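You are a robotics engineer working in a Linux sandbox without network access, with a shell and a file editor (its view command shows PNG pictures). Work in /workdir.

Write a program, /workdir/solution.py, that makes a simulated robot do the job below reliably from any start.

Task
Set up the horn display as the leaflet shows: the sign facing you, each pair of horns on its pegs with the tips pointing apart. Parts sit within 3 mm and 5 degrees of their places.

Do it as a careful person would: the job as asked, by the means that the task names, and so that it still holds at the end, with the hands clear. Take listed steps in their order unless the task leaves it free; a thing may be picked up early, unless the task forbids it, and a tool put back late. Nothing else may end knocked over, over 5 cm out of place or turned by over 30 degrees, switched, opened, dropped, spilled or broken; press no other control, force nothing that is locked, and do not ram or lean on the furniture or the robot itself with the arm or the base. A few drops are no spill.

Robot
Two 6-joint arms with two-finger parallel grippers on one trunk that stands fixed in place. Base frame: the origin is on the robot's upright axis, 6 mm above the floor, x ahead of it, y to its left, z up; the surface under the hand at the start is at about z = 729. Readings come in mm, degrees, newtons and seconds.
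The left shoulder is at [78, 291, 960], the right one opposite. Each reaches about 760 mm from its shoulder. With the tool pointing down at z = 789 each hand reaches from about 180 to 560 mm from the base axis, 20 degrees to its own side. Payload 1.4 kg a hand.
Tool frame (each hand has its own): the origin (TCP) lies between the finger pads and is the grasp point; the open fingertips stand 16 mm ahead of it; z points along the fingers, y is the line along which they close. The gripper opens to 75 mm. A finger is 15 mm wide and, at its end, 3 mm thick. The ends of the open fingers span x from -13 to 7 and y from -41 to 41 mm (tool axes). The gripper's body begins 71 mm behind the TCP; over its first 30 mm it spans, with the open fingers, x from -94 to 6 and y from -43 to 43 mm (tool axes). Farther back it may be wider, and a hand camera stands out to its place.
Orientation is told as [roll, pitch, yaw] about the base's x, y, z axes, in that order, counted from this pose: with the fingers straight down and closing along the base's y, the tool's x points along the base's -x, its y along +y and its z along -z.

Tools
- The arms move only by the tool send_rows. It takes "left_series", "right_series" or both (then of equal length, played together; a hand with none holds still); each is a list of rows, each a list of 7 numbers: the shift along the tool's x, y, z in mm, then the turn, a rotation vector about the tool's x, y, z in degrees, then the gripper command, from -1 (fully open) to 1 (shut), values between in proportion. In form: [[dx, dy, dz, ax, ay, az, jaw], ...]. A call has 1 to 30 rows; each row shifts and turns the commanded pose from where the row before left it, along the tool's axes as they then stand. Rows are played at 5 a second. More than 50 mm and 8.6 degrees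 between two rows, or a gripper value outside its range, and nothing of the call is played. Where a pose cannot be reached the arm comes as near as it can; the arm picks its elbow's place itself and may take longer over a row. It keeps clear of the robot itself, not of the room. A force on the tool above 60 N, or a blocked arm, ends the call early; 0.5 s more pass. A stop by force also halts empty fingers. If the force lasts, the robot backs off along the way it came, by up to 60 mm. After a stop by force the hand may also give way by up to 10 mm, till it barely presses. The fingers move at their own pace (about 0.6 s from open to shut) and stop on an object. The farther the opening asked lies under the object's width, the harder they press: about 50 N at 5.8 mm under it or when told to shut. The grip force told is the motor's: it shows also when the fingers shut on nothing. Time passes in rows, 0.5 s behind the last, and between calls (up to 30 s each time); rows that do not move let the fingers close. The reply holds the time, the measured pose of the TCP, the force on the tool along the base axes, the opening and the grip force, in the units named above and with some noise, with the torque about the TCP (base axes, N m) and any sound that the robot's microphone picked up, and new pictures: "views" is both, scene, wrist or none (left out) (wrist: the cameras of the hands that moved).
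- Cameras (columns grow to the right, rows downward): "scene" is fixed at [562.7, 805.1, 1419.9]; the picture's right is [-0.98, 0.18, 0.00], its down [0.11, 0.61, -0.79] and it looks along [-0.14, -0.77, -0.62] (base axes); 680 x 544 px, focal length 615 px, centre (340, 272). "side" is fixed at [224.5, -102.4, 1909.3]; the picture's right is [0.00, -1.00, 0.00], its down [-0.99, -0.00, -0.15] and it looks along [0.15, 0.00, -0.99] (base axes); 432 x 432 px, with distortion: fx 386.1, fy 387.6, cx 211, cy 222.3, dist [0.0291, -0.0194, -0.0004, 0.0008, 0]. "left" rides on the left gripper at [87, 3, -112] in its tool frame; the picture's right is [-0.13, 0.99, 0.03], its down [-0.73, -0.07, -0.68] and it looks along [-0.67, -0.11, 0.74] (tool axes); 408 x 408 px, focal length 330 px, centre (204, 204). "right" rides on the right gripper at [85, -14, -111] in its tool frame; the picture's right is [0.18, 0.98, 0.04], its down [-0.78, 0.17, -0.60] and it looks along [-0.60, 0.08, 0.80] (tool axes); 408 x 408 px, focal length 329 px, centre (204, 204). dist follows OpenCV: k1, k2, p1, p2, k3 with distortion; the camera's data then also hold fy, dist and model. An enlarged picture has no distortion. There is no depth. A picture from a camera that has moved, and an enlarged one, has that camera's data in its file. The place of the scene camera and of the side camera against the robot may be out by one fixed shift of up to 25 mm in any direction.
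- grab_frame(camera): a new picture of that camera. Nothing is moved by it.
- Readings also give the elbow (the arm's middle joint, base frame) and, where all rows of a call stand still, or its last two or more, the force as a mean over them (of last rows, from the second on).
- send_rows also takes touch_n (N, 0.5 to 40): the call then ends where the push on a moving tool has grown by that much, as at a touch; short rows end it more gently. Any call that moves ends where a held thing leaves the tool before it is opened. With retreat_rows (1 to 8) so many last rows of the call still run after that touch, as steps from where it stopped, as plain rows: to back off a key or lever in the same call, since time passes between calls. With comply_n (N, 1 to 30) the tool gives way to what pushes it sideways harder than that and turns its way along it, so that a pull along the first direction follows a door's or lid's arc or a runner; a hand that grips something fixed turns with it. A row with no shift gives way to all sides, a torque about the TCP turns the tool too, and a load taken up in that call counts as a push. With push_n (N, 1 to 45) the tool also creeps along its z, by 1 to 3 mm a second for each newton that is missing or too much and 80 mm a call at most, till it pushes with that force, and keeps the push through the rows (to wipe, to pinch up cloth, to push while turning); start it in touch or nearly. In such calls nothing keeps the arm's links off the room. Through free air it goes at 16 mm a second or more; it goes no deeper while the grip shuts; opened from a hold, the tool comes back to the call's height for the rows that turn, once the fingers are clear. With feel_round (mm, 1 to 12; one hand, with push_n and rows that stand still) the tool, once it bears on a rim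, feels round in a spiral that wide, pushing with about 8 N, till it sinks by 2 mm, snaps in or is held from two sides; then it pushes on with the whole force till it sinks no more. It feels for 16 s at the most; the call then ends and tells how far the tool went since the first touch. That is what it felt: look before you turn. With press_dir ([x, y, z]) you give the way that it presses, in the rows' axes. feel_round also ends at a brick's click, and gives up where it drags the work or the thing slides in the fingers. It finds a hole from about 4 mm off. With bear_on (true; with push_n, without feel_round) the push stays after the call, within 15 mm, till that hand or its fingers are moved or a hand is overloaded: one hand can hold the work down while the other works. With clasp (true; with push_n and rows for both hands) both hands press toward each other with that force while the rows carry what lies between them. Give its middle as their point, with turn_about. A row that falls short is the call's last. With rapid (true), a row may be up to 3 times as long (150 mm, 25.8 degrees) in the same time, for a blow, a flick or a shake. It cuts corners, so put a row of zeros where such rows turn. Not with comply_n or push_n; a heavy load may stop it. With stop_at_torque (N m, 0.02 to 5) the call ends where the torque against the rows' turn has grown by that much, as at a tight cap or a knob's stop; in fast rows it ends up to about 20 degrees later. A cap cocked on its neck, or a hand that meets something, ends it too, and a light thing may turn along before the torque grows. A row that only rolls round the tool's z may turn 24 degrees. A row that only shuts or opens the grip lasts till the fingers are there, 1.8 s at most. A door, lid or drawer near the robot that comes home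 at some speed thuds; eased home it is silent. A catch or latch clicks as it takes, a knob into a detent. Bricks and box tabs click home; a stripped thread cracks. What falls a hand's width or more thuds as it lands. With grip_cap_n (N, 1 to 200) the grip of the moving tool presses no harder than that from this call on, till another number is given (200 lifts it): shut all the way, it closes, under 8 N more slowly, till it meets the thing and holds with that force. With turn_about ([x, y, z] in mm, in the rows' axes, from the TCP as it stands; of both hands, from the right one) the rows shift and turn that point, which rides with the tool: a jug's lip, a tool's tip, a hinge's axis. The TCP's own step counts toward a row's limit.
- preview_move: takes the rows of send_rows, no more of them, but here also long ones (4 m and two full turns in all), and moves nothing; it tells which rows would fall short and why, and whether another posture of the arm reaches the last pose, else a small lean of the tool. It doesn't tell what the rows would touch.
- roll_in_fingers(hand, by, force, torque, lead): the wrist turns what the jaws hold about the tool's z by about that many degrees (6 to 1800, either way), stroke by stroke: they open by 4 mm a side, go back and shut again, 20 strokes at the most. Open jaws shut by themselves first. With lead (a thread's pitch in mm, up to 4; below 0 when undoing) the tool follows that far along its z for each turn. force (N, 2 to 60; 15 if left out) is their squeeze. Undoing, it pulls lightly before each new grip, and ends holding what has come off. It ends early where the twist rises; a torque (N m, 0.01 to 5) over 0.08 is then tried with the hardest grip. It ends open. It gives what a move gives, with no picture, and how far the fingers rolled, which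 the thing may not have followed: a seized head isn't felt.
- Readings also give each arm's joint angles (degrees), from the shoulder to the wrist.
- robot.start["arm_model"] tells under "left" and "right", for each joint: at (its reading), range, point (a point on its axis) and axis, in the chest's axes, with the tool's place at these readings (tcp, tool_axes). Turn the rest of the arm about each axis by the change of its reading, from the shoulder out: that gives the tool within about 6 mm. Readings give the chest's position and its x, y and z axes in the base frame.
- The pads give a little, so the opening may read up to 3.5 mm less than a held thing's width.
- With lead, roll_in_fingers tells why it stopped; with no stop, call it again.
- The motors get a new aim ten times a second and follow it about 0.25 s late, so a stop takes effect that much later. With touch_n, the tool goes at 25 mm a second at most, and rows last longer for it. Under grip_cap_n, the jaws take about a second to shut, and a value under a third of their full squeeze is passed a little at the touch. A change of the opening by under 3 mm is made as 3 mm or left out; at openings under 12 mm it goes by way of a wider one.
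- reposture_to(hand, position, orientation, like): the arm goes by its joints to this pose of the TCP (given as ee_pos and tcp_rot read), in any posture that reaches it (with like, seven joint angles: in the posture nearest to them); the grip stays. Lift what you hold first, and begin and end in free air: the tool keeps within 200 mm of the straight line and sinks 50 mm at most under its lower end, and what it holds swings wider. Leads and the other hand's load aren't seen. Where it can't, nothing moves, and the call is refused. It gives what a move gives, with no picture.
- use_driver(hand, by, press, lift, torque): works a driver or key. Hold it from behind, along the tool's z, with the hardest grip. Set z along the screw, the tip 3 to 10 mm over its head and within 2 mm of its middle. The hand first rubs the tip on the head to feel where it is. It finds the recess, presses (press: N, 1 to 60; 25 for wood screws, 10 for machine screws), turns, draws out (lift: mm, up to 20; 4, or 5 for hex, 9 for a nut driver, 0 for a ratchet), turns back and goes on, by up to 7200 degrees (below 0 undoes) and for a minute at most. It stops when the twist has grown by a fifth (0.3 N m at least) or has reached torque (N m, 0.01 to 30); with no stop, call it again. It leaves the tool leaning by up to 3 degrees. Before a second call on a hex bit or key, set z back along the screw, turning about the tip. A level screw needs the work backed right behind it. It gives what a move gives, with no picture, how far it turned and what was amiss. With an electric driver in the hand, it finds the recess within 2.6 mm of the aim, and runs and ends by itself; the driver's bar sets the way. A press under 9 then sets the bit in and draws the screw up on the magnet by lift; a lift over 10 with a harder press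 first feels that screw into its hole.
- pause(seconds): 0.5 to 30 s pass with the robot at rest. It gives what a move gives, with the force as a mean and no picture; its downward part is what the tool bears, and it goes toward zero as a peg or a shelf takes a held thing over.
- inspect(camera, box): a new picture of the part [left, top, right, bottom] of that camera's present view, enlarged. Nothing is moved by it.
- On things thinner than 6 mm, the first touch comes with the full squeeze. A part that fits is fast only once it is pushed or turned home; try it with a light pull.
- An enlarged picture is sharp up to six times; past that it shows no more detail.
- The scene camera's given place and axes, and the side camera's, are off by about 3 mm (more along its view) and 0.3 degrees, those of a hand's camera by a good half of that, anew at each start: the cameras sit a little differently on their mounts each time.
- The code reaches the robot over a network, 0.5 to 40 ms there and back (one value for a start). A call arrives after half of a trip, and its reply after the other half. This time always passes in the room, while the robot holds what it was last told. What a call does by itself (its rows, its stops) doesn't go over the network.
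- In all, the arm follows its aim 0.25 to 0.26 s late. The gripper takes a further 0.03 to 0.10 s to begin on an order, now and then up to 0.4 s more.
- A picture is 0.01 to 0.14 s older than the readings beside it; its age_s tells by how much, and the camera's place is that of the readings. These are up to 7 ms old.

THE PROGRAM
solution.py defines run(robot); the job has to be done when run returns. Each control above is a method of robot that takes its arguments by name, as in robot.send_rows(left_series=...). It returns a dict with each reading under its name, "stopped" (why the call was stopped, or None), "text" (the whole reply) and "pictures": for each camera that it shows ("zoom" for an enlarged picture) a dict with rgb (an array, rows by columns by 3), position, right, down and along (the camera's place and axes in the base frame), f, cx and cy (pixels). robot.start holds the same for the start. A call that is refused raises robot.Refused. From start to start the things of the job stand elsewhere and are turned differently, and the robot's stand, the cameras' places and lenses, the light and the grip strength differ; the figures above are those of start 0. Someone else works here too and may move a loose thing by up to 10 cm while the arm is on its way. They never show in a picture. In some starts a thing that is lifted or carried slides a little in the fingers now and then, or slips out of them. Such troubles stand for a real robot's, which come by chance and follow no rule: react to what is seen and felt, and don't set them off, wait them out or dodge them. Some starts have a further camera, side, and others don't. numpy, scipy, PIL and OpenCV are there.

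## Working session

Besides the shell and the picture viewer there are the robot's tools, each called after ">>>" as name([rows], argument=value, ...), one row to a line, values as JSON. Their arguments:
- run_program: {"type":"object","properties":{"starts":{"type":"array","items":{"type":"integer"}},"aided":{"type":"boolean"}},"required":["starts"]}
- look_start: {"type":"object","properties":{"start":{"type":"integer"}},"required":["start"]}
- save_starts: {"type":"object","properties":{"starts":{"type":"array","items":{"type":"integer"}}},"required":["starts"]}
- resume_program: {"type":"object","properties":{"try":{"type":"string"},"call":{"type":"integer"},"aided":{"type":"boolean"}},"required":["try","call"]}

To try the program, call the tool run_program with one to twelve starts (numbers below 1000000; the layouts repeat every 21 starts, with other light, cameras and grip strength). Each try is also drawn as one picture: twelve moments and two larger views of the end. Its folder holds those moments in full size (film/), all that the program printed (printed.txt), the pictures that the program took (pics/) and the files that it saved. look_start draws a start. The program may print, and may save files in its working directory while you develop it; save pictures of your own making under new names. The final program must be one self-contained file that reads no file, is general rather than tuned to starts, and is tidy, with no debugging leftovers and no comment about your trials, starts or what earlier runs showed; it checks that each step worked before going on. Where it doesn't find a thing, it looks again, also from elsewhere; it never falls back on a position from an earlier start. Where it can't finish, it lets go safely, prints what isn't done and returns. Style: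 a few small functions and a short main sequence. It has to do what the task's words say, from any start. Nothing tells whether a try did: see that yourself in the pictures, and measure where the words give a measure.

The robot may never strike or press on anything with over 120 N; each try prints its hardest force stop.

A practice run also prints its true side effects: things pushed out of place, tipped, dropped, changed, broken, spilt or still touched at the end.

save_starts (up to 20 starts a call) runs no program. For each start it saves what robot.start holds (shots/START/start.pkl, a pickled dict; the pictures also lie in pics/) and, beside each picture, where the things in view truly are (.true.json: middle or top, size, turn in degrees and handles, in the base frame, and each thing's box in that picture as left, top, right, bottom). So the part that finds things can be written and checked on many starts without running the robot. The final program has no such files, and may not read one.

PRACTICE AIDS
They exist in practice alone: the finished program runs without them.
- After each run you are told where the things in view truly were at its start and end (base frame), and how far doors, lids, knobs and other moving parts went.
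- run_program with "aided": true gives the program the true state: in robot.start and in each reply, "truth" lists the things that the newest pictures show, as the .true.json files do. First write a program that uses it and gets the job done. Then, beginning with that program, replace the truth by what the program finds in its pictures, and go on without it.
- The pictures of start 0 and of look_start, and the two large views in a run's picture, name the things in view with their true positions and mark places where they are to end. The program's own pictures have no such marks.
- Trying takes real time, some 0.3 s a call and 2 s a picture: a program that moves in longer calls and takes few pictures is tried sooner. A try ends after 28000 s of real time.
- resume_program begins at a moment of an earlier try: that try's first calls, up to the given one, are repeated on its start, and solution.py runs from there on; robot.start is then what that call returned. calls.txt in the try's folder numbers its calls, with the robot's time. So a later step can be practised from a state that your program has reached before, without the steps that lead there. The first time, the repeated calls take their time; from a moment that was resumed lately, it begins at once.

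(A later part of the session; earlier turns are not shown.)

```bash
cd /workdir && cat src/watch.py src/main.py
```

```text
# ---------------------------------------------------------------- watching a part
# Half the way between a part's two joints, and the room round each that is worth enlarging.
JOINTS = {"side": (33 * X, box((-20, 20), (-20, 20), (-4, 50))), "horn": (0 * X, box((-24, 24), (-24, 24), (-6, 66))),
          "shelf": (SLOT_Y * Y, box((-30, 30), (-30, 30), (-10, 42))), "sign": (SLOT_Y * Y, box((-30, 30), (-30, 30), (-20, 48)))}
SLIP, FAR_SLIP = np.array([1.5, 0.7, 1.5, 1.5, 3, 1.5]), np.array([12, 0.7, 12, 1.5, 14, 1.5])
CREDIBLE = 0.53  # the least share of a thing's edges that close pictures show where it truly is


def joints(cell, kind, T):
    return apply(T, (np.outer((-1, 1), JOINTS[kind][0]) + MOUTH[kind] * Z) * cell.scale)


def shoot(cell, sources, thing, *targets):
    """For each camera, enlarged views of those joints of the thing, and of their targets, that it has before it."""
    spread, around = JOINTS[thing.kind]
    zones = np.hstack([joints(cell, thing.kind, T)[:, None] + around @ T[:3, :3].T for T in (thing.world, *targets)])
    zones, shots = zones if norm(spread) > 50 else [np.vstack(zones)], []
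    for source in sources:
        views = [cell.view(source, zone) for zone in zones if cell.blank_view(source).sees(zone, []).mean() > 0.3]
        shots.append((source, views + ([cell.view(source)] if source is sources[0] and len(views) < len(zones) else [])))
    return [(source, views) for source, views in shots if views]


def restore(poses):
    for frame, T in poses.items():
        frame.T = T


def measure(cell, shots, thing, sigma, boards=(), supports=()):
    """Fit each shot's camera, then the thing, within sigma if that will do; returns the shares of edges met.

    The boards serve as landmarks, and the supports among them have the last word.
    """
    holder, free, views = thing.parent, {}, [view for _, own in shots for view in own]
    scene = cell.things + [Frame(pose(-2 * Z), cell.mat.shape, cell.mat)]
    seat = Frame(np.eye(4), parent=holder) if holder else Frame(thing.T)
    thing.attach(seat)
    for source, own in shots:
        pivot, holds = Frame(pose(thing.middle)), source in cell.arms and source.held is thing
        if holds:
            holder.attach(pivot)
        for view in own:
            view.camera.attach(holder if holds else pivot)
        free[pivot] = loose(0.7, 0.1) if source in cell.cameras else loose(1, 0.2)
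    start = best = {frame: frame.T for frame in (*free, seat)}
    trials = []
    for wider in [sigma, np.maximum(sigma, loose(4, 3)), loose(8, 10)] + [FAR_SLIP] * 7 * bool(holder):
        restore(start)
        if len(trials) > 3:
            seat.T = best[seat] @ step(cell.random.normal(0, 0.6 * wider))
        for pivot, (_, own) in zip(free, shots):
            fit(own, boards if trials else [thing, *boards], {pivot: 3 * free[pivot]}, scene, 40)
        fit(views, [thing], {seat: wider}, scene, 80 if trials else 24, bool(trials))
        marks = fit(views, [thing, *boards], {**free, seat: np.minimum(wider / 3, 2)}, scene, 8 if trials else 1)
        merit = marks.prod(1).sum() / (marks[:, 1].sum() + 10) + marks[0].prod() / (marks[0, 1] + 10) - 0.05 * bool(trials)
        trials.append((merit, marks[0, 0], {frame: frame.T for frame in start}))
        _, share, best = max(trials, key=lambda trial: trial[0])
        if share > (0.67 if len(trials) > 1 else 1 if boards else 0.74):
            break
    restore(best)
    marks = fit(views, [thing, *supports], {**free, seat: sigma / 3}, scene, 1)
    log('meas', thing.kind, [round(float(t[0]), 2) for t in trials], marks.round(2).tolist(), 'seat', offset(start[seat], seat.T), 'piv', *[p.T[:3, 3] - start[p][:3, 3] for p in list(free)[:1]]); show(views, [thing, *boards], cell)
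    thing.attach(holder)
    return marks.prod(1) / (marks[:, 1] + 10)


def follow_taper(arm):
    """Where the jaws have closed further on a horn, it has slid out of them as far as its taper tells."""
    if arm.held and arm.held.kind == "horn" and arm.opening < arm.held_width - 1.5:
        rings = arm.held.shape.rings
        before, now = (rings[abs(2 * rings[:, 3] - width).argmin(), :3] for width in (arm.held_width, arm.opening))
        arm.held.T, arm.held_width = arm.held.T @ pose(before - now), arm.opening
        log('TAPER', before - now)


def gauge(cell, arm, thing, sigma, target=None):
    """Measure how a thing stands against the hand and, near its target, against the parts already mounted."""
    sources, boards, supports = [arm, cell.other(arm), *cell.cameras], [], []
    if arm.held and arm.opening < 3:
        raise Trouble(f"the {thing.kind} has slipped out of the fingers")
    follow_taper(arm)
    if target is None:
        shots = shoot(cell, sources[:1] if thing.kind == "horn" else sources, thing)
    else:
        shots = shoot(cell, sources, thing, target)
        boards, supports = landmarks(cell, thing, target)
    shares = measure(cell, shots, thing, sigma, boards, supports)
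    for source, views in shots:
        if source is arm or source is cell.other(arm) and source.held:
            source.locate(views[-1].camera.world @ inv(source.mount))
    if target is not None: log('  off', offset(target, thing.world))
    arm.doubts = arm.doubts + 1 if shares[0] < CREDIBLE else 0
    if arm.doubts:
        raise Trouble(f"the {thing.kind} is not where it should be")
    if supports and shares[1:].max() < 0.38:
        raise Trouble(f"the place for the {thing.kind} is not where it should be")


def landmarks(cell, thing, target):
    """The boards already mounted, and those of them on which the thing is to rest."""
    boards = [other for other in cell.mounted if other is not thing and other.kind != "horn"]
    return boards, [board for board in boards if clearance(carried(target, thing.shape.balls), [board]) < 1]


def audit(cell, things):
    """Measure things that should sit in their places; returns the shares of their edges met."""
    shots, sigma = [], loose(0.6, 0.5)
    if things[0].kind == "horn":
        points = np.vstack([apply(thing.T, thing.shape.rings[8:, :3]) for thing in things])
        behind = unit(Z - 0.6 * np.mean([thing.T[:3, 0] for thing in things], 0))
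        shots = [(None, [view]) for view in close_views(cell, points, 170 + 15 * len(things), 2 + len(things) // 3, behind, 80)]
        sigma = np.r_[0.6, 0.6, 0.3, 0.03, 0.03, 6]
    else:
        rest_both(cell)
    shares = []
    for thing in things:
        sources = list(cell.cameras) + ([] if len(shots) > 1 else cell.arms)
        shares.append(measure(cell, shots + shoot(cell, sources, thing), thing, sigma, *landmarks(cell, thing, thing.T))[0])
    return shares


def sits(thing, poses, degrees=2.5):
    """Whether the thing is in one of the poses, turned about its upright by so many degrees at most."""
    errors = offset(poses, thing.world) / (2.2, 2.2, 5 if thing.kind == "horn" else 2.2, 3.5, 3.5, degrees)
    return bool(((norm(errors[..., :3]) < 1) & (norm(errors[..., 3:5]) < 1) & (abs(errors[..., 5]) < 1)).any())


# ---------------------------------------------------------------- the job
Place = collections.namedtuple("Place", "name kind colour poses")


def places(cell, colours):
    """Where the parts belong on the base, in the leaflet's order."""
    def at(x, y, z, *headings):
        return pose(np.array([x, y, z]) * cell.scale, rot(np.outer(headings, Z)))

    levels = (0, STEP_Z[0] + SHELF_THICK, STEP_Z[1] + SHELF_THICK)
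    found = [Place(f"{name} side", "side", "", at(SLOT_X, y, 0, 0)) for name, y in (("left", SLOT_Y), ("right", -SLOT_Y))]
    found += [Place(f"{name} shelf", "shelf", "", at(ROW_X[row], 0, levels[row], 0, 180)) for name, row in (("lower", 1), ("upper", 2))]
    found += [Place("sign", "sign", "", at(SLOT_X + NOTCH_X, 0, NOTCH_Z - SIGN_CUT, 0))]
    for row, peg in itertools.product((2, 1, 0), (0, 3, 1, 2)):
        colour = colours[2 * row + peg // 2]
        found.append(Place(f"{('left', 'right')[peg % 2]} {colour} horn", "horn", colour,
                           at(ROW_X[row], PEG_Y[peg], levels[row], (90, -90)[peg % 2])))
    return found


def occupant(cell, place):
    return next((thing for thing in cell.mounted if thing.kind == place.kind and sits(thing, cell.base.T @ place.poses)), None)


def recover(cell, thing):
    """After a failed step: free the hands, and find out where the base and the thing are now."""
    for arm in cell.arms:
        cell.mishaps.append(arm.tool.T)
        with contextlib.suppress(Trouble):
            arm.set_jaw(arm.jaw)
        with contextlib.suppress(Trouble):
            if arm.held and arm.opening > 3:
                follow_taper(arm)
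                ease(arm, reachable(cell, arm, pose(15 * Z) @ arm.tool.T))
            elif arm.jaw == 0 or clearance(carried(arm.tool.T, np.zeros((1, 4))), [thing]) < 20:
                let_go(cell, arm, SPARE[thing.kind])
    follow_base(cell)
    if thing in cell.things and not thing.parent and (thing.kind == "horn" or audit(cell, [thing])[0] < SURE):
        look_for(cell, thing, 110)


def choose(cell, place):
    """The part for a place, and the next move with it."""
    for look in range(2):
        things = [arm.held for arm in cell.arms if arm.held] or [
            thing for thing in cell.things if (thing.kind, thing.colour) == (place.kind, place.colour) and thing not in cell.mounted]
        goal = cell.base.T @ place.poses
        things = [thing for thing in things if norm(thing.world[:3, 3] - goal[0, :3, 3]) < 20] or things
        if things:
            return min(((thing, plan(cell, thing, goal)) for thing in things), key=lambda pair: pair[1].cost)
        if not look:
            find_again(cell, place.kind)
    return None, NO_MOVE


def fill(cell, place):
    """Bring a fitting part to its place, move by move, and recover from those that fail."""
    for _ in range(12):
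        if occupant(cell, place):
            return
        with contextlib.suppress(Trouble):
            thing, move = choose(cell, place)
            if not thing:
                break
            try:
                if move.arm:
                    carry_out(cell, thing, move)
                else: log('NO MOVE')
            except Trouble as trouble:
                log('TROUBLE', trouble)
                print(f"At the {place.name}: {trouble}.")
                recover(cell, thing)
    put_away(cell)


def put_away(cell):
    """Set down on the bench whatever a hand still holds."""
    for arm in cell.arms * 3:
        if arm.held:
            thing, grips = arm.held, grip_list([inv(arm.held.T)], [arm.opening], [0])
            stances = [poses for poses, _ in stances_of(thing.kind, thing.shape)]
            stances.append(resting(thing.shape, thing.world[None, :3, :3]))
            move = cheapest(dearer(plan_set_down(cell, thing, arm, grips, arm, grips, poses), 9 * rank)
                            for rank, poses in enumerate(stances))
            with contextlib.suppress(Trouble):
                if move.arm:
                    carry_out(cell, thing, move)


def check_horns(cell, wanted):
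    """Measure the mounted horns once more; those that are out of place count as loose again."""
    for side in (1, -1):
        filled = [(occupant(cell, place), place) for place in wanted
                  if place.kind == "horn" and side * place.poses[0, 1, 3] > 0 and occupant(cell, place)]
        for (horn, place), share in zip(filled, audit(cell, [horn for horn, _ in filled]) if filled else []):
            log('CHECK', place.name, share, offset(cell.base.T @ place.poses[0], horn.T))
            if share < 0.48 or not sits(horn, cell.base.T @ place.poses, 3.3):
                cell.mounted.remove(horn)
            else:
                horn.T = cell.base.T @ place.poses[0]


def assemble(cell, wanted):
    """Fill the places in their order, then check the horns and mend what is amiss."""
    for _ in range(3):
        for place in wanted:
            fill(cell, place)
            if place.kind != "horn" and not occupant(cell, place):
                break
        check_horns(cell, wanted)
        if all(occupant(cell, place) for place in wanted):
            return


def run(robot):
    cell, wanted = Cell(robot), []
    try:
        wanted = places(cell, survey(cell))
        assemble(cell, wanted)
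    except (Trouble, robot.Refused) as trouble:
        print(f"Giving up: {trouble}.")
    put_away(cell)
    rest_both(cell)
    rest_both(cell)
    missing = [place.name for place in wanted if not occupant(cell, place)] if wanted else ["the whole display"]
    print(f"Not done: {', '.join(missing)}." if missing else "The display is set up.")
```

```bash
cd /workdir && cat src/survey.py src/cell.py
```

```text
# ---------------------------------------------------------------- finding the parts
KIT = {"shelf": 2, "sign": 1, "side": 2, "horn": 12}
# The shares of a part's edges that the pictures show where it surely is, and where it likely is.
SURE, LIKELY = 0.64, {"shelf": 0.52, "sign": 0.52, "side": 0.4, "horn": 0.52}
HORN_BALANCE = np.array([2.0, 0, 19.0])


def resting(shape, turns, gap=0.0):
    """Poses with these turns in which the shape's middle is over the origin and its lowest point at gap."""
    T = pose(R=turns)
    return pose(-apply(T, [shape.middle])[:, 0] * [1, 1, 0] + np.outer(gap - apply(T, shape.corners)[..., 2].min(1), Z)) @ T


def lying(horn):
    """How a horn's shape lies, rolled by each eighth of a turn."""
    rolls = [resting(horn, rot(np.outer(range(60, 125), Y)) @ rot(Z * roll)) for roll in range(0, 360, 45)]
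    return np.array([poses[apply(poses, [HORN_BALANCE])[:, 0, 2].argmin()] for poses in rolls])


def stances_of(kind, shape):
    """The ways in which a part may stand or lie: for each, its poses and how far it may differ from them."""
    upright, level, tipped = np.eye(3)[None], (2, 2, 2, 0.2, 0.2, 2), (2, 2, 4, 5, 5, 12)
    if kind == "horn":
        return [(spun(np.eye(4), range(0, 360, 15)), (1.5, 1.5, 1.5, 0.2, 0.2, 6)), (spun(lying(shape), range(0, 360, 15)), tipped)]
    return [(spun(resting(shape, upright, 8.0 * (kind == "shelf")), np.linspace(0, 360 if kind == "side" else 180, 60, False)), level)]


def nearest_views(cell, views, thing, most=6):
    """The views that show the thing best."""
    points = carried(thing.world, thing.shape.balls)[::3, :3]
    merits = [view.sees(points, cell.others(thing)).mean() * min(view.f / norm(view.eye - thing.middle), 1.3) for view in views]
    return [views[i] for i in np.argsort(merits)[::-1][:most] if merits[i] > 0.1]


def agreement(views, thing, scene):
    """The share of the thing's edges that the views show, each allowed to err a little."""
    marks = np.zeros((len(views), 2))
    for mark, view in zip(marks, views):
        seen = Frame(thing.world, thing.shape)
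        mark[:] = fit([view], [seen], {seen: loose(1, 0.3)}, [other for other in scene if other is not thing], 4)[0]
    return marks.prod(1).sum() / (marks[:, 1].sum() + 15)


def fit_in_views(cell, views, thing, sigma, scene):
    """Fit the thing to the views that show it best; returns the share of its edges met in them."""
    views = nearest_views(cell, views, thing)
    fit(views, [thing], {thing: sigma}, scene, 12, 1.0)
    return agreement(views, thing, scene)


def upright(thing):
    return thing.world[2, 2] > 0.9


def overlaps(thing, others):
    return clearance(carried(thing.world, thing.shape.balls), others) < -2.5


def candidates(cell, views, kind, tiles, wanted, variants=1):
    """Parts of a kind that the views show apart from the known things, the surest first, with their marks."""
    shape, found, chosen = cell.shape(kind), [], []
    for stances, sigma in stances_of(kind, shape):
        sure = [thing for mark, thing in chosen if mark > SURE]
        if len(sure) >= wanted:
            break
        most = 5 * (wanted - len(sure)) + 5
        for T in search(views, shape, stances, cell.grounded(tiles), cell.things + sure, 5, most, variants):
            thing = Frame(T, shape, kind=kind)
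            if not overlaps(thing, sure):
                found.append((fit_in_views(cell, views, thing, sigma, cell.things + sure), thing))
                sure += [thing] * int(found[-1][0] > SURE and variants == 1)
        chosen = []
        for mark, thing in sorted(found, key=lambda pair: -pair[0]):
            if not overlaps(thing, cell.things + [other for _, other in chosen]):
                chosen.append((mark, thing))
    return chosen


def find_leaflet(cell, views):
    """The leaflet, which leans back behind the base."""
    shape, foot = leaflet_shape(), cell.base.T @ pose((145, 0, -26))
    stances = spun(pose(R=foot[:3, :3] @ rot(-60 * Y)), range(-24, 25, 2))
    guesses = search(views, shape, stances, tiling(foot, (-70, 110), (-200, 200), 5), spread=7, most=3)
    return Frame(best_fit(views, shape, guesses, (4, 4, 2, 1, 1, 1), cell.things)[0], shape, kind="leaflet")


def stand_under(thing, level):
    """Room for the low holders or battens on which a board is delivered."""
    height, margin = {"shelf": (4, (0, 0)), "sign": (12, (9, -40)), "side": (14, (-22, 8))}[thing.kind]
    x, y = (span(0, size) for size in np.ptp(thing.shape.corners, axis=0)[:2] + 2 * np.array(margin))
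    return Frame(thing.T, Shape([box(x, y, level - thing.T[2, 3] + np.array([0, height]))]))


def sweep(cell, earlier=()):
    """Sightings of the whole bench, each half by its own hand."""
    sightings = []
    for arm, side in zip(cell.arms[::-1], (-1, 1)):
        for x, y in ((-140, 120), (50, 170), (90, 310), (-130, 300), (-100, 440), (100, 450)):
            points = apply(cell.base.T, (x, side * y, 1) + box((-60, 0, 60), (-70, 0, 70), [0]))
            for _ in range(2):
                if face(cell, arm, points, 360, [s.view for s in [*earlier, *sightings[-1:]]]):
                    sightings.append(Sighting(cell, arm))
        rest(cell, arm)
    return sightings


def stretch_out(cell):
    """Sightings of the base with each arm at full stretch, where it errs otherwise than when bent."""
    sightings, points = [], apply(cell.base.T, box((-90, 0, 90), (-200, -100, 0, 100, 200), [1]))
    for arm in cell.arms:
        for _ in range(4):
            if face(cell, arm, points, 360, [s.view for s in sightings], stretched=True):
                sightings.append(Sighting(cell, arm))
        rest(cell, arm)
    return sightings


def close_views(cell, points, distance, count=2, facing=Z, margin=0.0):
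    """Enlarged views of the points from several sides, by the nearer hand or else by the other."""
    nearer, views = cell.nearer_arm(points.mean(0)), []
    for arm in (nearer, cell.other(nearer)):
        rest(cell, cell.other(arm))
        while len(views) < count and face(cell, arm, points, distance, views, facing):
            views.append(cell.view(arm, np.vstack([points, points.mean(0) + margin * SPHERE])))
        if views:
            break
    return views


def examine(cell, kind, point, reach):
    """The likeliest part of a kind within reach of a point, and its mark, from a close look."""
    extent = reach + cell.shape(kind).radius
    views = close_views(cell, point + box((-extent, 0, extent), (-extent, 0, extent), [0]), 130 + 1.6 * extent, 3)
    found = candidates(cell, views, kind, tiling(pose(point), (-reach, reach), (-reach, reach), 3), 1, 4) if views else []
    return found[0] if found else (0.0, None)


def find_parts(cell, sightings, kind):
    """Add the parts of a kind to the known things, doubtful ones after a closer look; tells whether all were found."""
    tiles = tiling(cell.base.T, (-240, 260), (-550, 550), 4) if kind == "horn" else tiling(cell.base.T, (-240, 130), (-400, 400), 6)
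    missing = KIT[kind] - sum(thing.kind == kind for thing in cell.things)
    for leniency in (0, 0.04, 0.08):
        for mark, thing in candidates(cell, [s.view for s in sightings], kind, tiles, missing)[:missing + 3]:
            log('cand', kind, mark, thing.middle)
            if mark < LIKELY[kind] + 0.03 or kind == "horn" and (mark < SURE or not upright(thing)):
                mark, thing = examine(cell, kind, thing.middle, 20)
                log('  examined', mark)
            if mark > LIKELY[kind] - leniency:
                cell.things.append(thing)
                missing -= 1
            if not missing:
                return True
        sightings += sweep(cell, sightings)
    print(f"Not found: {missing} of the {kind} parts.")
    return False


def find_again(cell, kind):
    """Forget the loose parts of a kind, and search the whole bench for them."""
    cell.things = [thing for thing in cell.things if thing.kind != kind or thing in cell.mounted]
    sightings = sweep(cell)
    find_parts(cell, sightings, kind)
    colour_horns(cell, [s.view for s in sightings])


def look_for(cell, thing, reach):
    """Find a loose thing anew near where it was, or else forget it."""
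    cell.things.remove(thing)
    for distance in sorted({reach, 110}):
        mark, found = examine(cell, thing.kind, cell.grounded(thing.middle), distance)
        log('look_for', distance, mark, found and offset(thing.T, found.T))
        if mark > LIKELY[thing.kind]:
            thing.T = found.T
            cell.things.append(thing)
            return


def follow_base(cell):
    """If the base has been pushed, let all that stands on its mat go along."""
    base = cell.base
    views = [cell.view(source, base.middle + 220 * SPHERE) for source in [*cell.cameras, *cell.arms]]
    views = nearest_views(cell, views, base)
    T, share = best_fit(views, base.shape, [apparent_base(cell, view) for view in views], (4, 4, 2, 0.3, 0.3, 2), cell.things[1:])
    log('follow_base', share, T is not None and offset(base.T, T), agreement(views, base, cell.things))
    if share > 0.45 and agreement(views, Frame(T, base.shape), cell.things[1:]) > agreement(views, base, cell.things) + 0.15:
        move = pose([*T[:2, 3], base.T[2, 3]], rot(Z * heading(T))) @ inv(base.T)
        for thing in cell.things + cell.unknown:
            if cell.grounded(thing.middle)[2] > cell.mat.world[2, 3] - 1:
                thing.T = move @ thing.T


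def turn_lettering(cell, views, sign):
    """Turn the sign's frame so that the face with the lettering looks along its -x."""
    lettered = []
    for side in (-1, 1):
        points = apply(sign.T, box([side * SIGN_THICK], np.linspace(-100, 100, 60), np.linspace(28, 50, 8)) * cell.scale)
        contrasts = []
        for view in views:
            seen = points[view.sees(points, cell.things, sign)]
            if len(seen) > 150 and side * unit(view.eye - sign.middle) @ sign.T[:3, 0] > 0.25:
                dark, light = np.percentile(view.sample(view.project(seen))[:, 0], (30, 93)) + 10
                contrasts.append(light / dark)
        lettered.append(np.median(contrasts or [1.5]))
    if lettered[1] > lettered[0]:
        sign.T = sign.T @ turn(Z * 180)


COLOURS = {"black": (0.22, 0.22, 0.23), "red": (0.65, 0.2, 0.2), "gold": (0.95, 0.72, 0.25),
           "green": (0.3, 0.55, 0.3), "white": (0.95, 0.95, 0.93), "blue": (0.25, 0.38, 0.75)}


def tint(cell, views, thing, points, grey_points):
    """The colour at the points against that at some neutral points, as logarithms."""
    found = []
    for view in views:
        groups = [group[view.sees(group, cell.others(thing))] for group in (points, grey_points)]
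        if min(map(len, groups)) > 2:
            own, grey = (np.log(np.median(view.sample(view.project(group)), 0) + 6.0) for group in groups)
            found.append(own - grey)
    return np.median(found or [np.zeros(3)], 0)


def name_colours(tints, names):
    """Names for the tints, with each of the names used once at most."""
    misses = (np.reshape(tints, (-1, 1, 3)) - np.log([COLOURS[name] for name in names]).reshape(-1, 3)) @ CONTRAST
    return [names[j] for j in optimize.linear_sum_assignment(norm(misses) ** 2)[1]]


def colour_horns(cell, views):
    """Give the horns that have no colour yet those that are left."""
    horns, tints, names = [], [], 2 * list(COLOURS)
    for horn in (thing for thing in cell.things if thing.kind == "horn"):
        if horn.colour:
            names.remove(horn.colour)
        else:
            around = cell.grounded(circle(horn.middle, 55, 40)[:, :3]) + Z
            tints.append(tint(cell, nearest_views(cell, views, horn), horn, apply(horn.T, horn.shape.rings[5:20, :3]), around))
            horns.append(horn)
    for horn, colour in zip(horns, name_colours(tints, names)):
        horn.colour = colour


def read_leaflet(cell, views, leaflet):
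    """The colours of the six pairs in the leaflet's plan: front row first, left before right."""
    plan = Frame(leaflet.T @ pose(PLAN_AT + Z), plan_shape())
    views = views + close_views(cell, plan.middle + 1.4 * (plan.corners - plan.middle) + 5 * Z, 280, 2, plan.T[:3, 2])
    views = nearest_views(cell, views, plan)
    if fit_in_views(cell, views, plan, loose(3, 1), cell.others(leaflet)) < 0.45:
        raise Trouble("the leaflet's plan could not be read")
    paper = apply(plan.T, box([49], np.linspace(-60, 60, 30), [0]))
    pairs = [box(span(x, 8), [y + d for y in pair for d in (-4, 4)], [0]) * PLAN_SCALE for x in ROW_X for pair in (PEG_Y[:2], PEG_Y[2:])]
    return name_colours([tint(cell, views, leaflet, apply(plan.T, points), paper) for points in pairs], list(COLOURS))


def note_bare_spots(cell, views):
    """Remember the spots on the bench that some view shows to be plain and bare."""
    spots = cell.grounded(apply(cell.base.T, box(range(-215, 100, 15), range(-480, 481, 15), [0])))
    patches = spots[:, None] + np.vstack([circle(Z, radius, 20)[:, :3] for radius in (8, 16, 24)])
    bare = np.zeros(len(spots), bool)
    for view in views:
        near = np.flatnonzero(~bare & view.sees(spots + Z, cell.things))
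        shades = np.log(view.sample(view.project(patches[near])) + 10.0) @ CONTRAST
        bare[near] = (np.ptp(shades, axis=1) < (0.3, 0.12, 0.16)).all(1) if len(near) else False
    level = np.ptp(cell.grounded(patches)[..., 2], axis=1) == 0
    cell.bare_spots = np.unique(np.vstack([cell.bare_spots, spots[bare & level]]), axis=0)


def furnish(cell):
    """Add the mat, the bench and the bounds of the work round the base."""
    bounds = [box((-900, 900), y, (-300, 900)) for y in ((-900, -630), (700, 900))]
    bench = box((-900, 600), (-700, 700), (-300, -(MAT_DEPTH + MAT_THICK) * cell.scale))
    cell.mat = Frame(pose(np.array([-58, 0, -MAT_DEPTH]) * cell.scale), mat_shape().scaled(cell.scale), cell.base)
    cell.fixtures += [Frame(np.eye(4), Shape(bounds + [bench]), cell.base), cell.mat]


def survey(cell):
    """Calibrate, find every part and read the leaflet; returns the colours of the six pairs."""
    sightings = calibrate(cell)
    furnish(cell)
    sightings += sweep(cell) + stretch_out(cell)
    for kind in ("shelf", "sign", "side"):
        if not find_parts(cell, sightings, kind):
            raise Trouble("the kit seems to be incomplete")
    refine(cell, sightings)
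    refine(cell, sightings)
    views = [s.view for s in sightings]
    fit(views, [cell.mat], {cell.mat: (6, 6, 0.3, 0, 0, 0.5)}, cell.things)
    leaflet = find_leaflet(cell, views)
    cell.things.append(leaflet)
    cell.unknown = [Frame(cell.base.T, Shape([box((-260, 600), (-700, 700), (-90, 55))]))]
    find_parts(cell, sightings, "horn")
    cell.unknown = [stand_under(thing, cell.mat.world[2, 3]) for thing in cell.things if thing.kind in ("shelf", "sign", "side")]
    for name in list(cell.cameras):
        calibrate_fixed_camera(cell, name)
    for sign in (thing for thing in cell.things if thing.kind == "sign"):
        turn_lettering(cell, views, sign)
    colour_horns(cell, [s.view for s in sightings])
    note_bare_spots(cell, views)
    for arm in cell.arms:
        arm.rest_toward(cell.base.middle)
    return read_leaflet(cell, views, leaflet)

# ---------------------------------------------------------------- the workplace
class Cell:
    """The robot and all that is known about its surroundings."""

    def __init__(self, robot):
        self.robot, self.random = robot, np.random.default_rng(1)
        self.arms = [Arm(robot, hand) for hand in SHOULDER]
        self.cameras = {name: camera_pose(picture) for name, picture in robot.start["pictures"].items()
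                        if name not in SHOULDER}
        stand = Shape([box((-300, 171), (-445, 445), (770, 870)), box((-300, 122), (-400, 400), (0, 912)),
                       box((-160, 45), (-70, 70), (0, 2000))])
        self.fixtures = [Frame(np.eye(4), stand)]
        self.unknown = [Frame(np.eye(4), Shape([box((0, 1200), (-1200, 1200), (0, 925)),
                                                box((640, 1200), (-1200, 1200), (0, 1010))]))]
        self.things, self.mounted, self.base, self.mat, self.scale = [], [], None, None, 1.0
        self.bare_spots, self.mishaps, self.last_grips, self.nudges = np.zeros((0, 3)), [], {}, 0

    def other(self, arm):
        return self.arms[arm is self.arms[0]]

    def nearer_arm(self, point):
        return min(self.arms, key=lambda arm: norm(point - SHOULDER[arm.hand]))

    def shape(self, kind):
        return kit_shape(kind, round(self.scale, 4))

    def grounded(self, points):
        """The points let down onto the bench, the mat, the base or a mounted shelf."""
        spots = points.reshape(-1, 3) * [1, 1, 0] + (self.mat.world[2, 3] - MAT_THICK * self.scale) * Z
        for top in [self.mat] + [thing for thing in self.mounted if thing.kind in ("base", "shelf")]:
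            spots[top.shape.distance(apply(inv(top.world), spots) * [1, 1, 0] - Z) < 0, 2] = top.world[2, 3]
        return spots.reshape(points.shape)

    def others(self, thing):
        return [other for other in self.things if other is not thing]

    def obstacles(self, thing=None):
        return self.others(thing) + self.fixtures + self.unknown

    def blank_view(self, source):
        """What an arm's camera, or a fixed one of this name, would now have before it."""
        fixed = source in self.cameras
        camera = Frame(self.cameras[source]) if fixed else Frame(source.mount, parent=source.tool)
        return View(self.robot.start["pictures"][source if fixed else source.hand], camera,
                    [part for arm in self.arms for part in arm.parts() if arm is not source or part.shape is not CAMERA_BODY])

    def view(self, source, points=None):
        """A new picture, enlarged round the points if there are any."""
        fixed, window = source in self.cameras, self.blank_view(source).window(points)
        picture = self.robot.inspect(camera=source if fixed else source.hand, box=window)["pictures"]["zoom"]
        if not fixed:
            source.sense(camera_pose(picture) @ inv(source.told_mount))
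        blank = self.blank_view(source)
        return View(picture, blank.camera, blank.screens)


class Router:
    """Finds a way between two postures that keeps the arm and its load clear of everything."""

    LEVERS = np.array([9, 9, 7, 5, 4, 4])

    def __init__(self, cell, arm, goal):
        self.arm, self.random, self.ends, self.daring = arm, cell.random, np.array([arm.posture, goal]), 0.0
        self.obstacles = cell.obstacles(arm.held) + cell.other(arm).parts()
        self.end_balls = arm.balls(self.ends, arm.opening, arm.held)
        self.end_gaps = arm.gaps(self.ends, self.end_balls, self.obstacles)
        if self.end_gaps[1].min() < -6:
            raise Trouble("there is no room for the arm")

    def leg(self, a, b):
        """Closely spaced postures from a to b, their gaps, and how many in a row are wide enough."""
        postures = np.linspace(a, b, int(norm((b - a) * self.LEVERS) / 14) + 3)
        balls = self.arm.balls(postures, self.arm.opening, self.arm.held)
        gaps = self.arm.gaps(postures, balls, self.obstacles)
        floor = np.minimum(self.end_gaps - 1 - 4 * self.daring ** 2, 1 - 2 * self.daring)[:, None]
        needed = np.minimum((floor + (0.08 - 0.06 * self.daring) * norm(balls - self.end_balls[:, None])).min(0), 18)
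        return postures, gaps.min(1), np.append((gaps >= needed).all(1), False).argmin()

    def is_free(self, a, b):
        postures, _, free = self.leg(a, b)
        return free == len(postures)

    def branch(self, path):
        """The path with one more free leg, mostly upward and toward the shoulder."""
        T = true_frames(self.arm.hand, path[-1], self.arm.flaws)[-1] @ self.arm.bias
        ways = [Z, Z, -T[:3, 2], unit(SHOULDER[self.arm.hand] - T[:3, 3])]
        shift = unit(self.random.random(4) ** 2 @ ways + self.random.normal(0, 0.15, 3)) * self.random.uniform(30, 200)
        q, room = self.arm.reach(pose(shift) @ T)
        if room < 2 or self.random.random() < 0.25:
            q = path[-1] + self.random.random(6) * (self.arm.rest - path[-1]) + self.random.normal(0, 10, 6)
        postures, _, free = self.leg(path[-1], np.clip(q, LOW + 2, HIGH - 2))
        return path + [postures[free - 1]] if free > 2 else path

    def find(self):
        """Grow ways from both ends till they meet; the margins narrow if that takes long."""
        trees = [[[end]] for end in self.ends]
        for attempt in range(900):
            tree, facing, self.daring = trees[attempt % 2], trees[1 - attempt % 2], np.clip(attempt / 500 - 0.6, 0, 1)
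            if attempt:
                tree.append(self.branch(tree[int(len(tree) * self.random.random() ** 2)]))
            nearest = min(facing, key=lambda path: norm((path[-1] - tree[-1][-1]) * self.LEVERS))
            for path in (nearest, facing[-1]):
                if self.is_free(tree[-1][-1], path[-1]):
                    return self.shortened((tree[-1] + path[::-1])[::-1 if attempt % 2 else 1])
        raise Trouble("no free way was found for the arm")

    def shortened(self, stops):
        legs, at = [], 0
        while at < len(stops) - 1:
            to = next(i for i in range(len(stops) - 1, at, -1) if i == at + 1 or self.is_free(stops[at], stops[i]))
            legs.append(self.leg(stops[at], stops[to])[:2])
            at = to
        return map(np.concatenate, zip(*legs))


def travel(cell, arm, goal, short=0):
    """Take the arm to a posture, or so many steps short of it, slowly where it is near things."""
    if abs(goal - arm.posture).max() > 0.7:
        postures, gaps = Router(cell, arm, goal).find()
        paces, end = np.clip(1.6 * ndimage.minimum_filter1d(gaps, 5), 14, 46), len(postures) - short
        if end > 1:
            arm.follow(postures[:end], paces[:end])


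def rest(cell, arm, *coming):
    """Take the arm to its resting posture, swung outward if the other arm is in the way or is coming there."""
    other, swings = cell.other(arm), np.sign(SHOULDER[arm.hand][1]) * np.arange(0, 91, 15)
    postures = arm.rest + np.outer(swings, np.eye(6)[0])
    balls = other.balls(np.array([other.posture, *coming]), other.opening, other.held)
    travel(cell, arm, max(postures, key=lambda q: clearance(balls, arm.parts(q), 15).min()))
    if not arm.held and arm.jaw < FULL_OPEN:
        arm.set_jaw(FULL_OPEN)


def rest_both(cell):
    for arm in sorted(cell.arms, key=lambda arm: -norm(arm.posture - arm.rest)):
        with contextlib.suppress(Trouble):
            rest(cell, arm)


def advance(cell, arm, T, short=0):
    """Take the tool to a pose; the other arm, unless it holds something, first makes room."""
    goal, other = arm.reach(T)[0], cell.other(arm)
    if not other.held:
        rest(cell, other, goal)
    travel(cell, arm, goal, short)


def face(cell, arm, points, distance, earlier=(), facing=Z, stretched=False):
    """Turn the arm's camera on the points, otherwise than in earlier views; tells whether it could."""
    centre, count, random = points.mean(0), 16000 if stretched else 4000, cell.random
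    R = rot(random.uniform(-70, 70, (count, 3)) * [1, 1, 0]) @ rot(np.outer(random.uniform(0, 360, count), Z)) @ DOWN
    farther = 1 + 0.8 * random.random(count) ** 2
    aims = apply(arm.mount, np.outer(distance * farther, unit([0, -0.2, 1])))
    T = pose(centre, R) @ pose(-aims)
    postures, room = arm.reach(T)
    cameras = T @ arm.mount
    sights, novelty = unit(cameras[:, :3, 3] - centre), np.full(count, 2.0)
    for view in earlier:
        novelty = np.minimum(novelty, np.minimum(2 * norm(sights - unit(view.eye - centre)), 1)
                             + np.minimum(norm(cameras[:, :3, 0] - view.camera.world[:3, 0]), 1))
    merit = 0.5 * novelty + np.minimum(sights @ facing, 0.8) - 0.6 * farther - norm(postures - arm.posture) / 900
    fine = (room > 1) & (postures[:, 2] < LOW[2] + 10) if stretched else room > 6
    order = np.flatnonzero(fine)[np.argsort(-merit[fine])][:400]
    obstacles = cell.obstacles(arm.held) + cell.other(arm).parts()
    if len(order):
        balls = arm.balls(postures[order], arm.opening, arm.held)
        order = order[arm.gaps(postures[order], balls, obstacles).min(1) > 22][:30]
    view = cell.blank_view(arm)
    for i in order:
        tool = Frame(T[i], arm.tool.shape)
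        view.camera.parent, view.screens = tool, [tool] + obstacles[-5:]
        merit[i] += view.sees(points, cell.things).mean()
    if len(order):
        travel(cell, arm, postures[order[merit[order].argmax()]])
    return len(order) > 0
```

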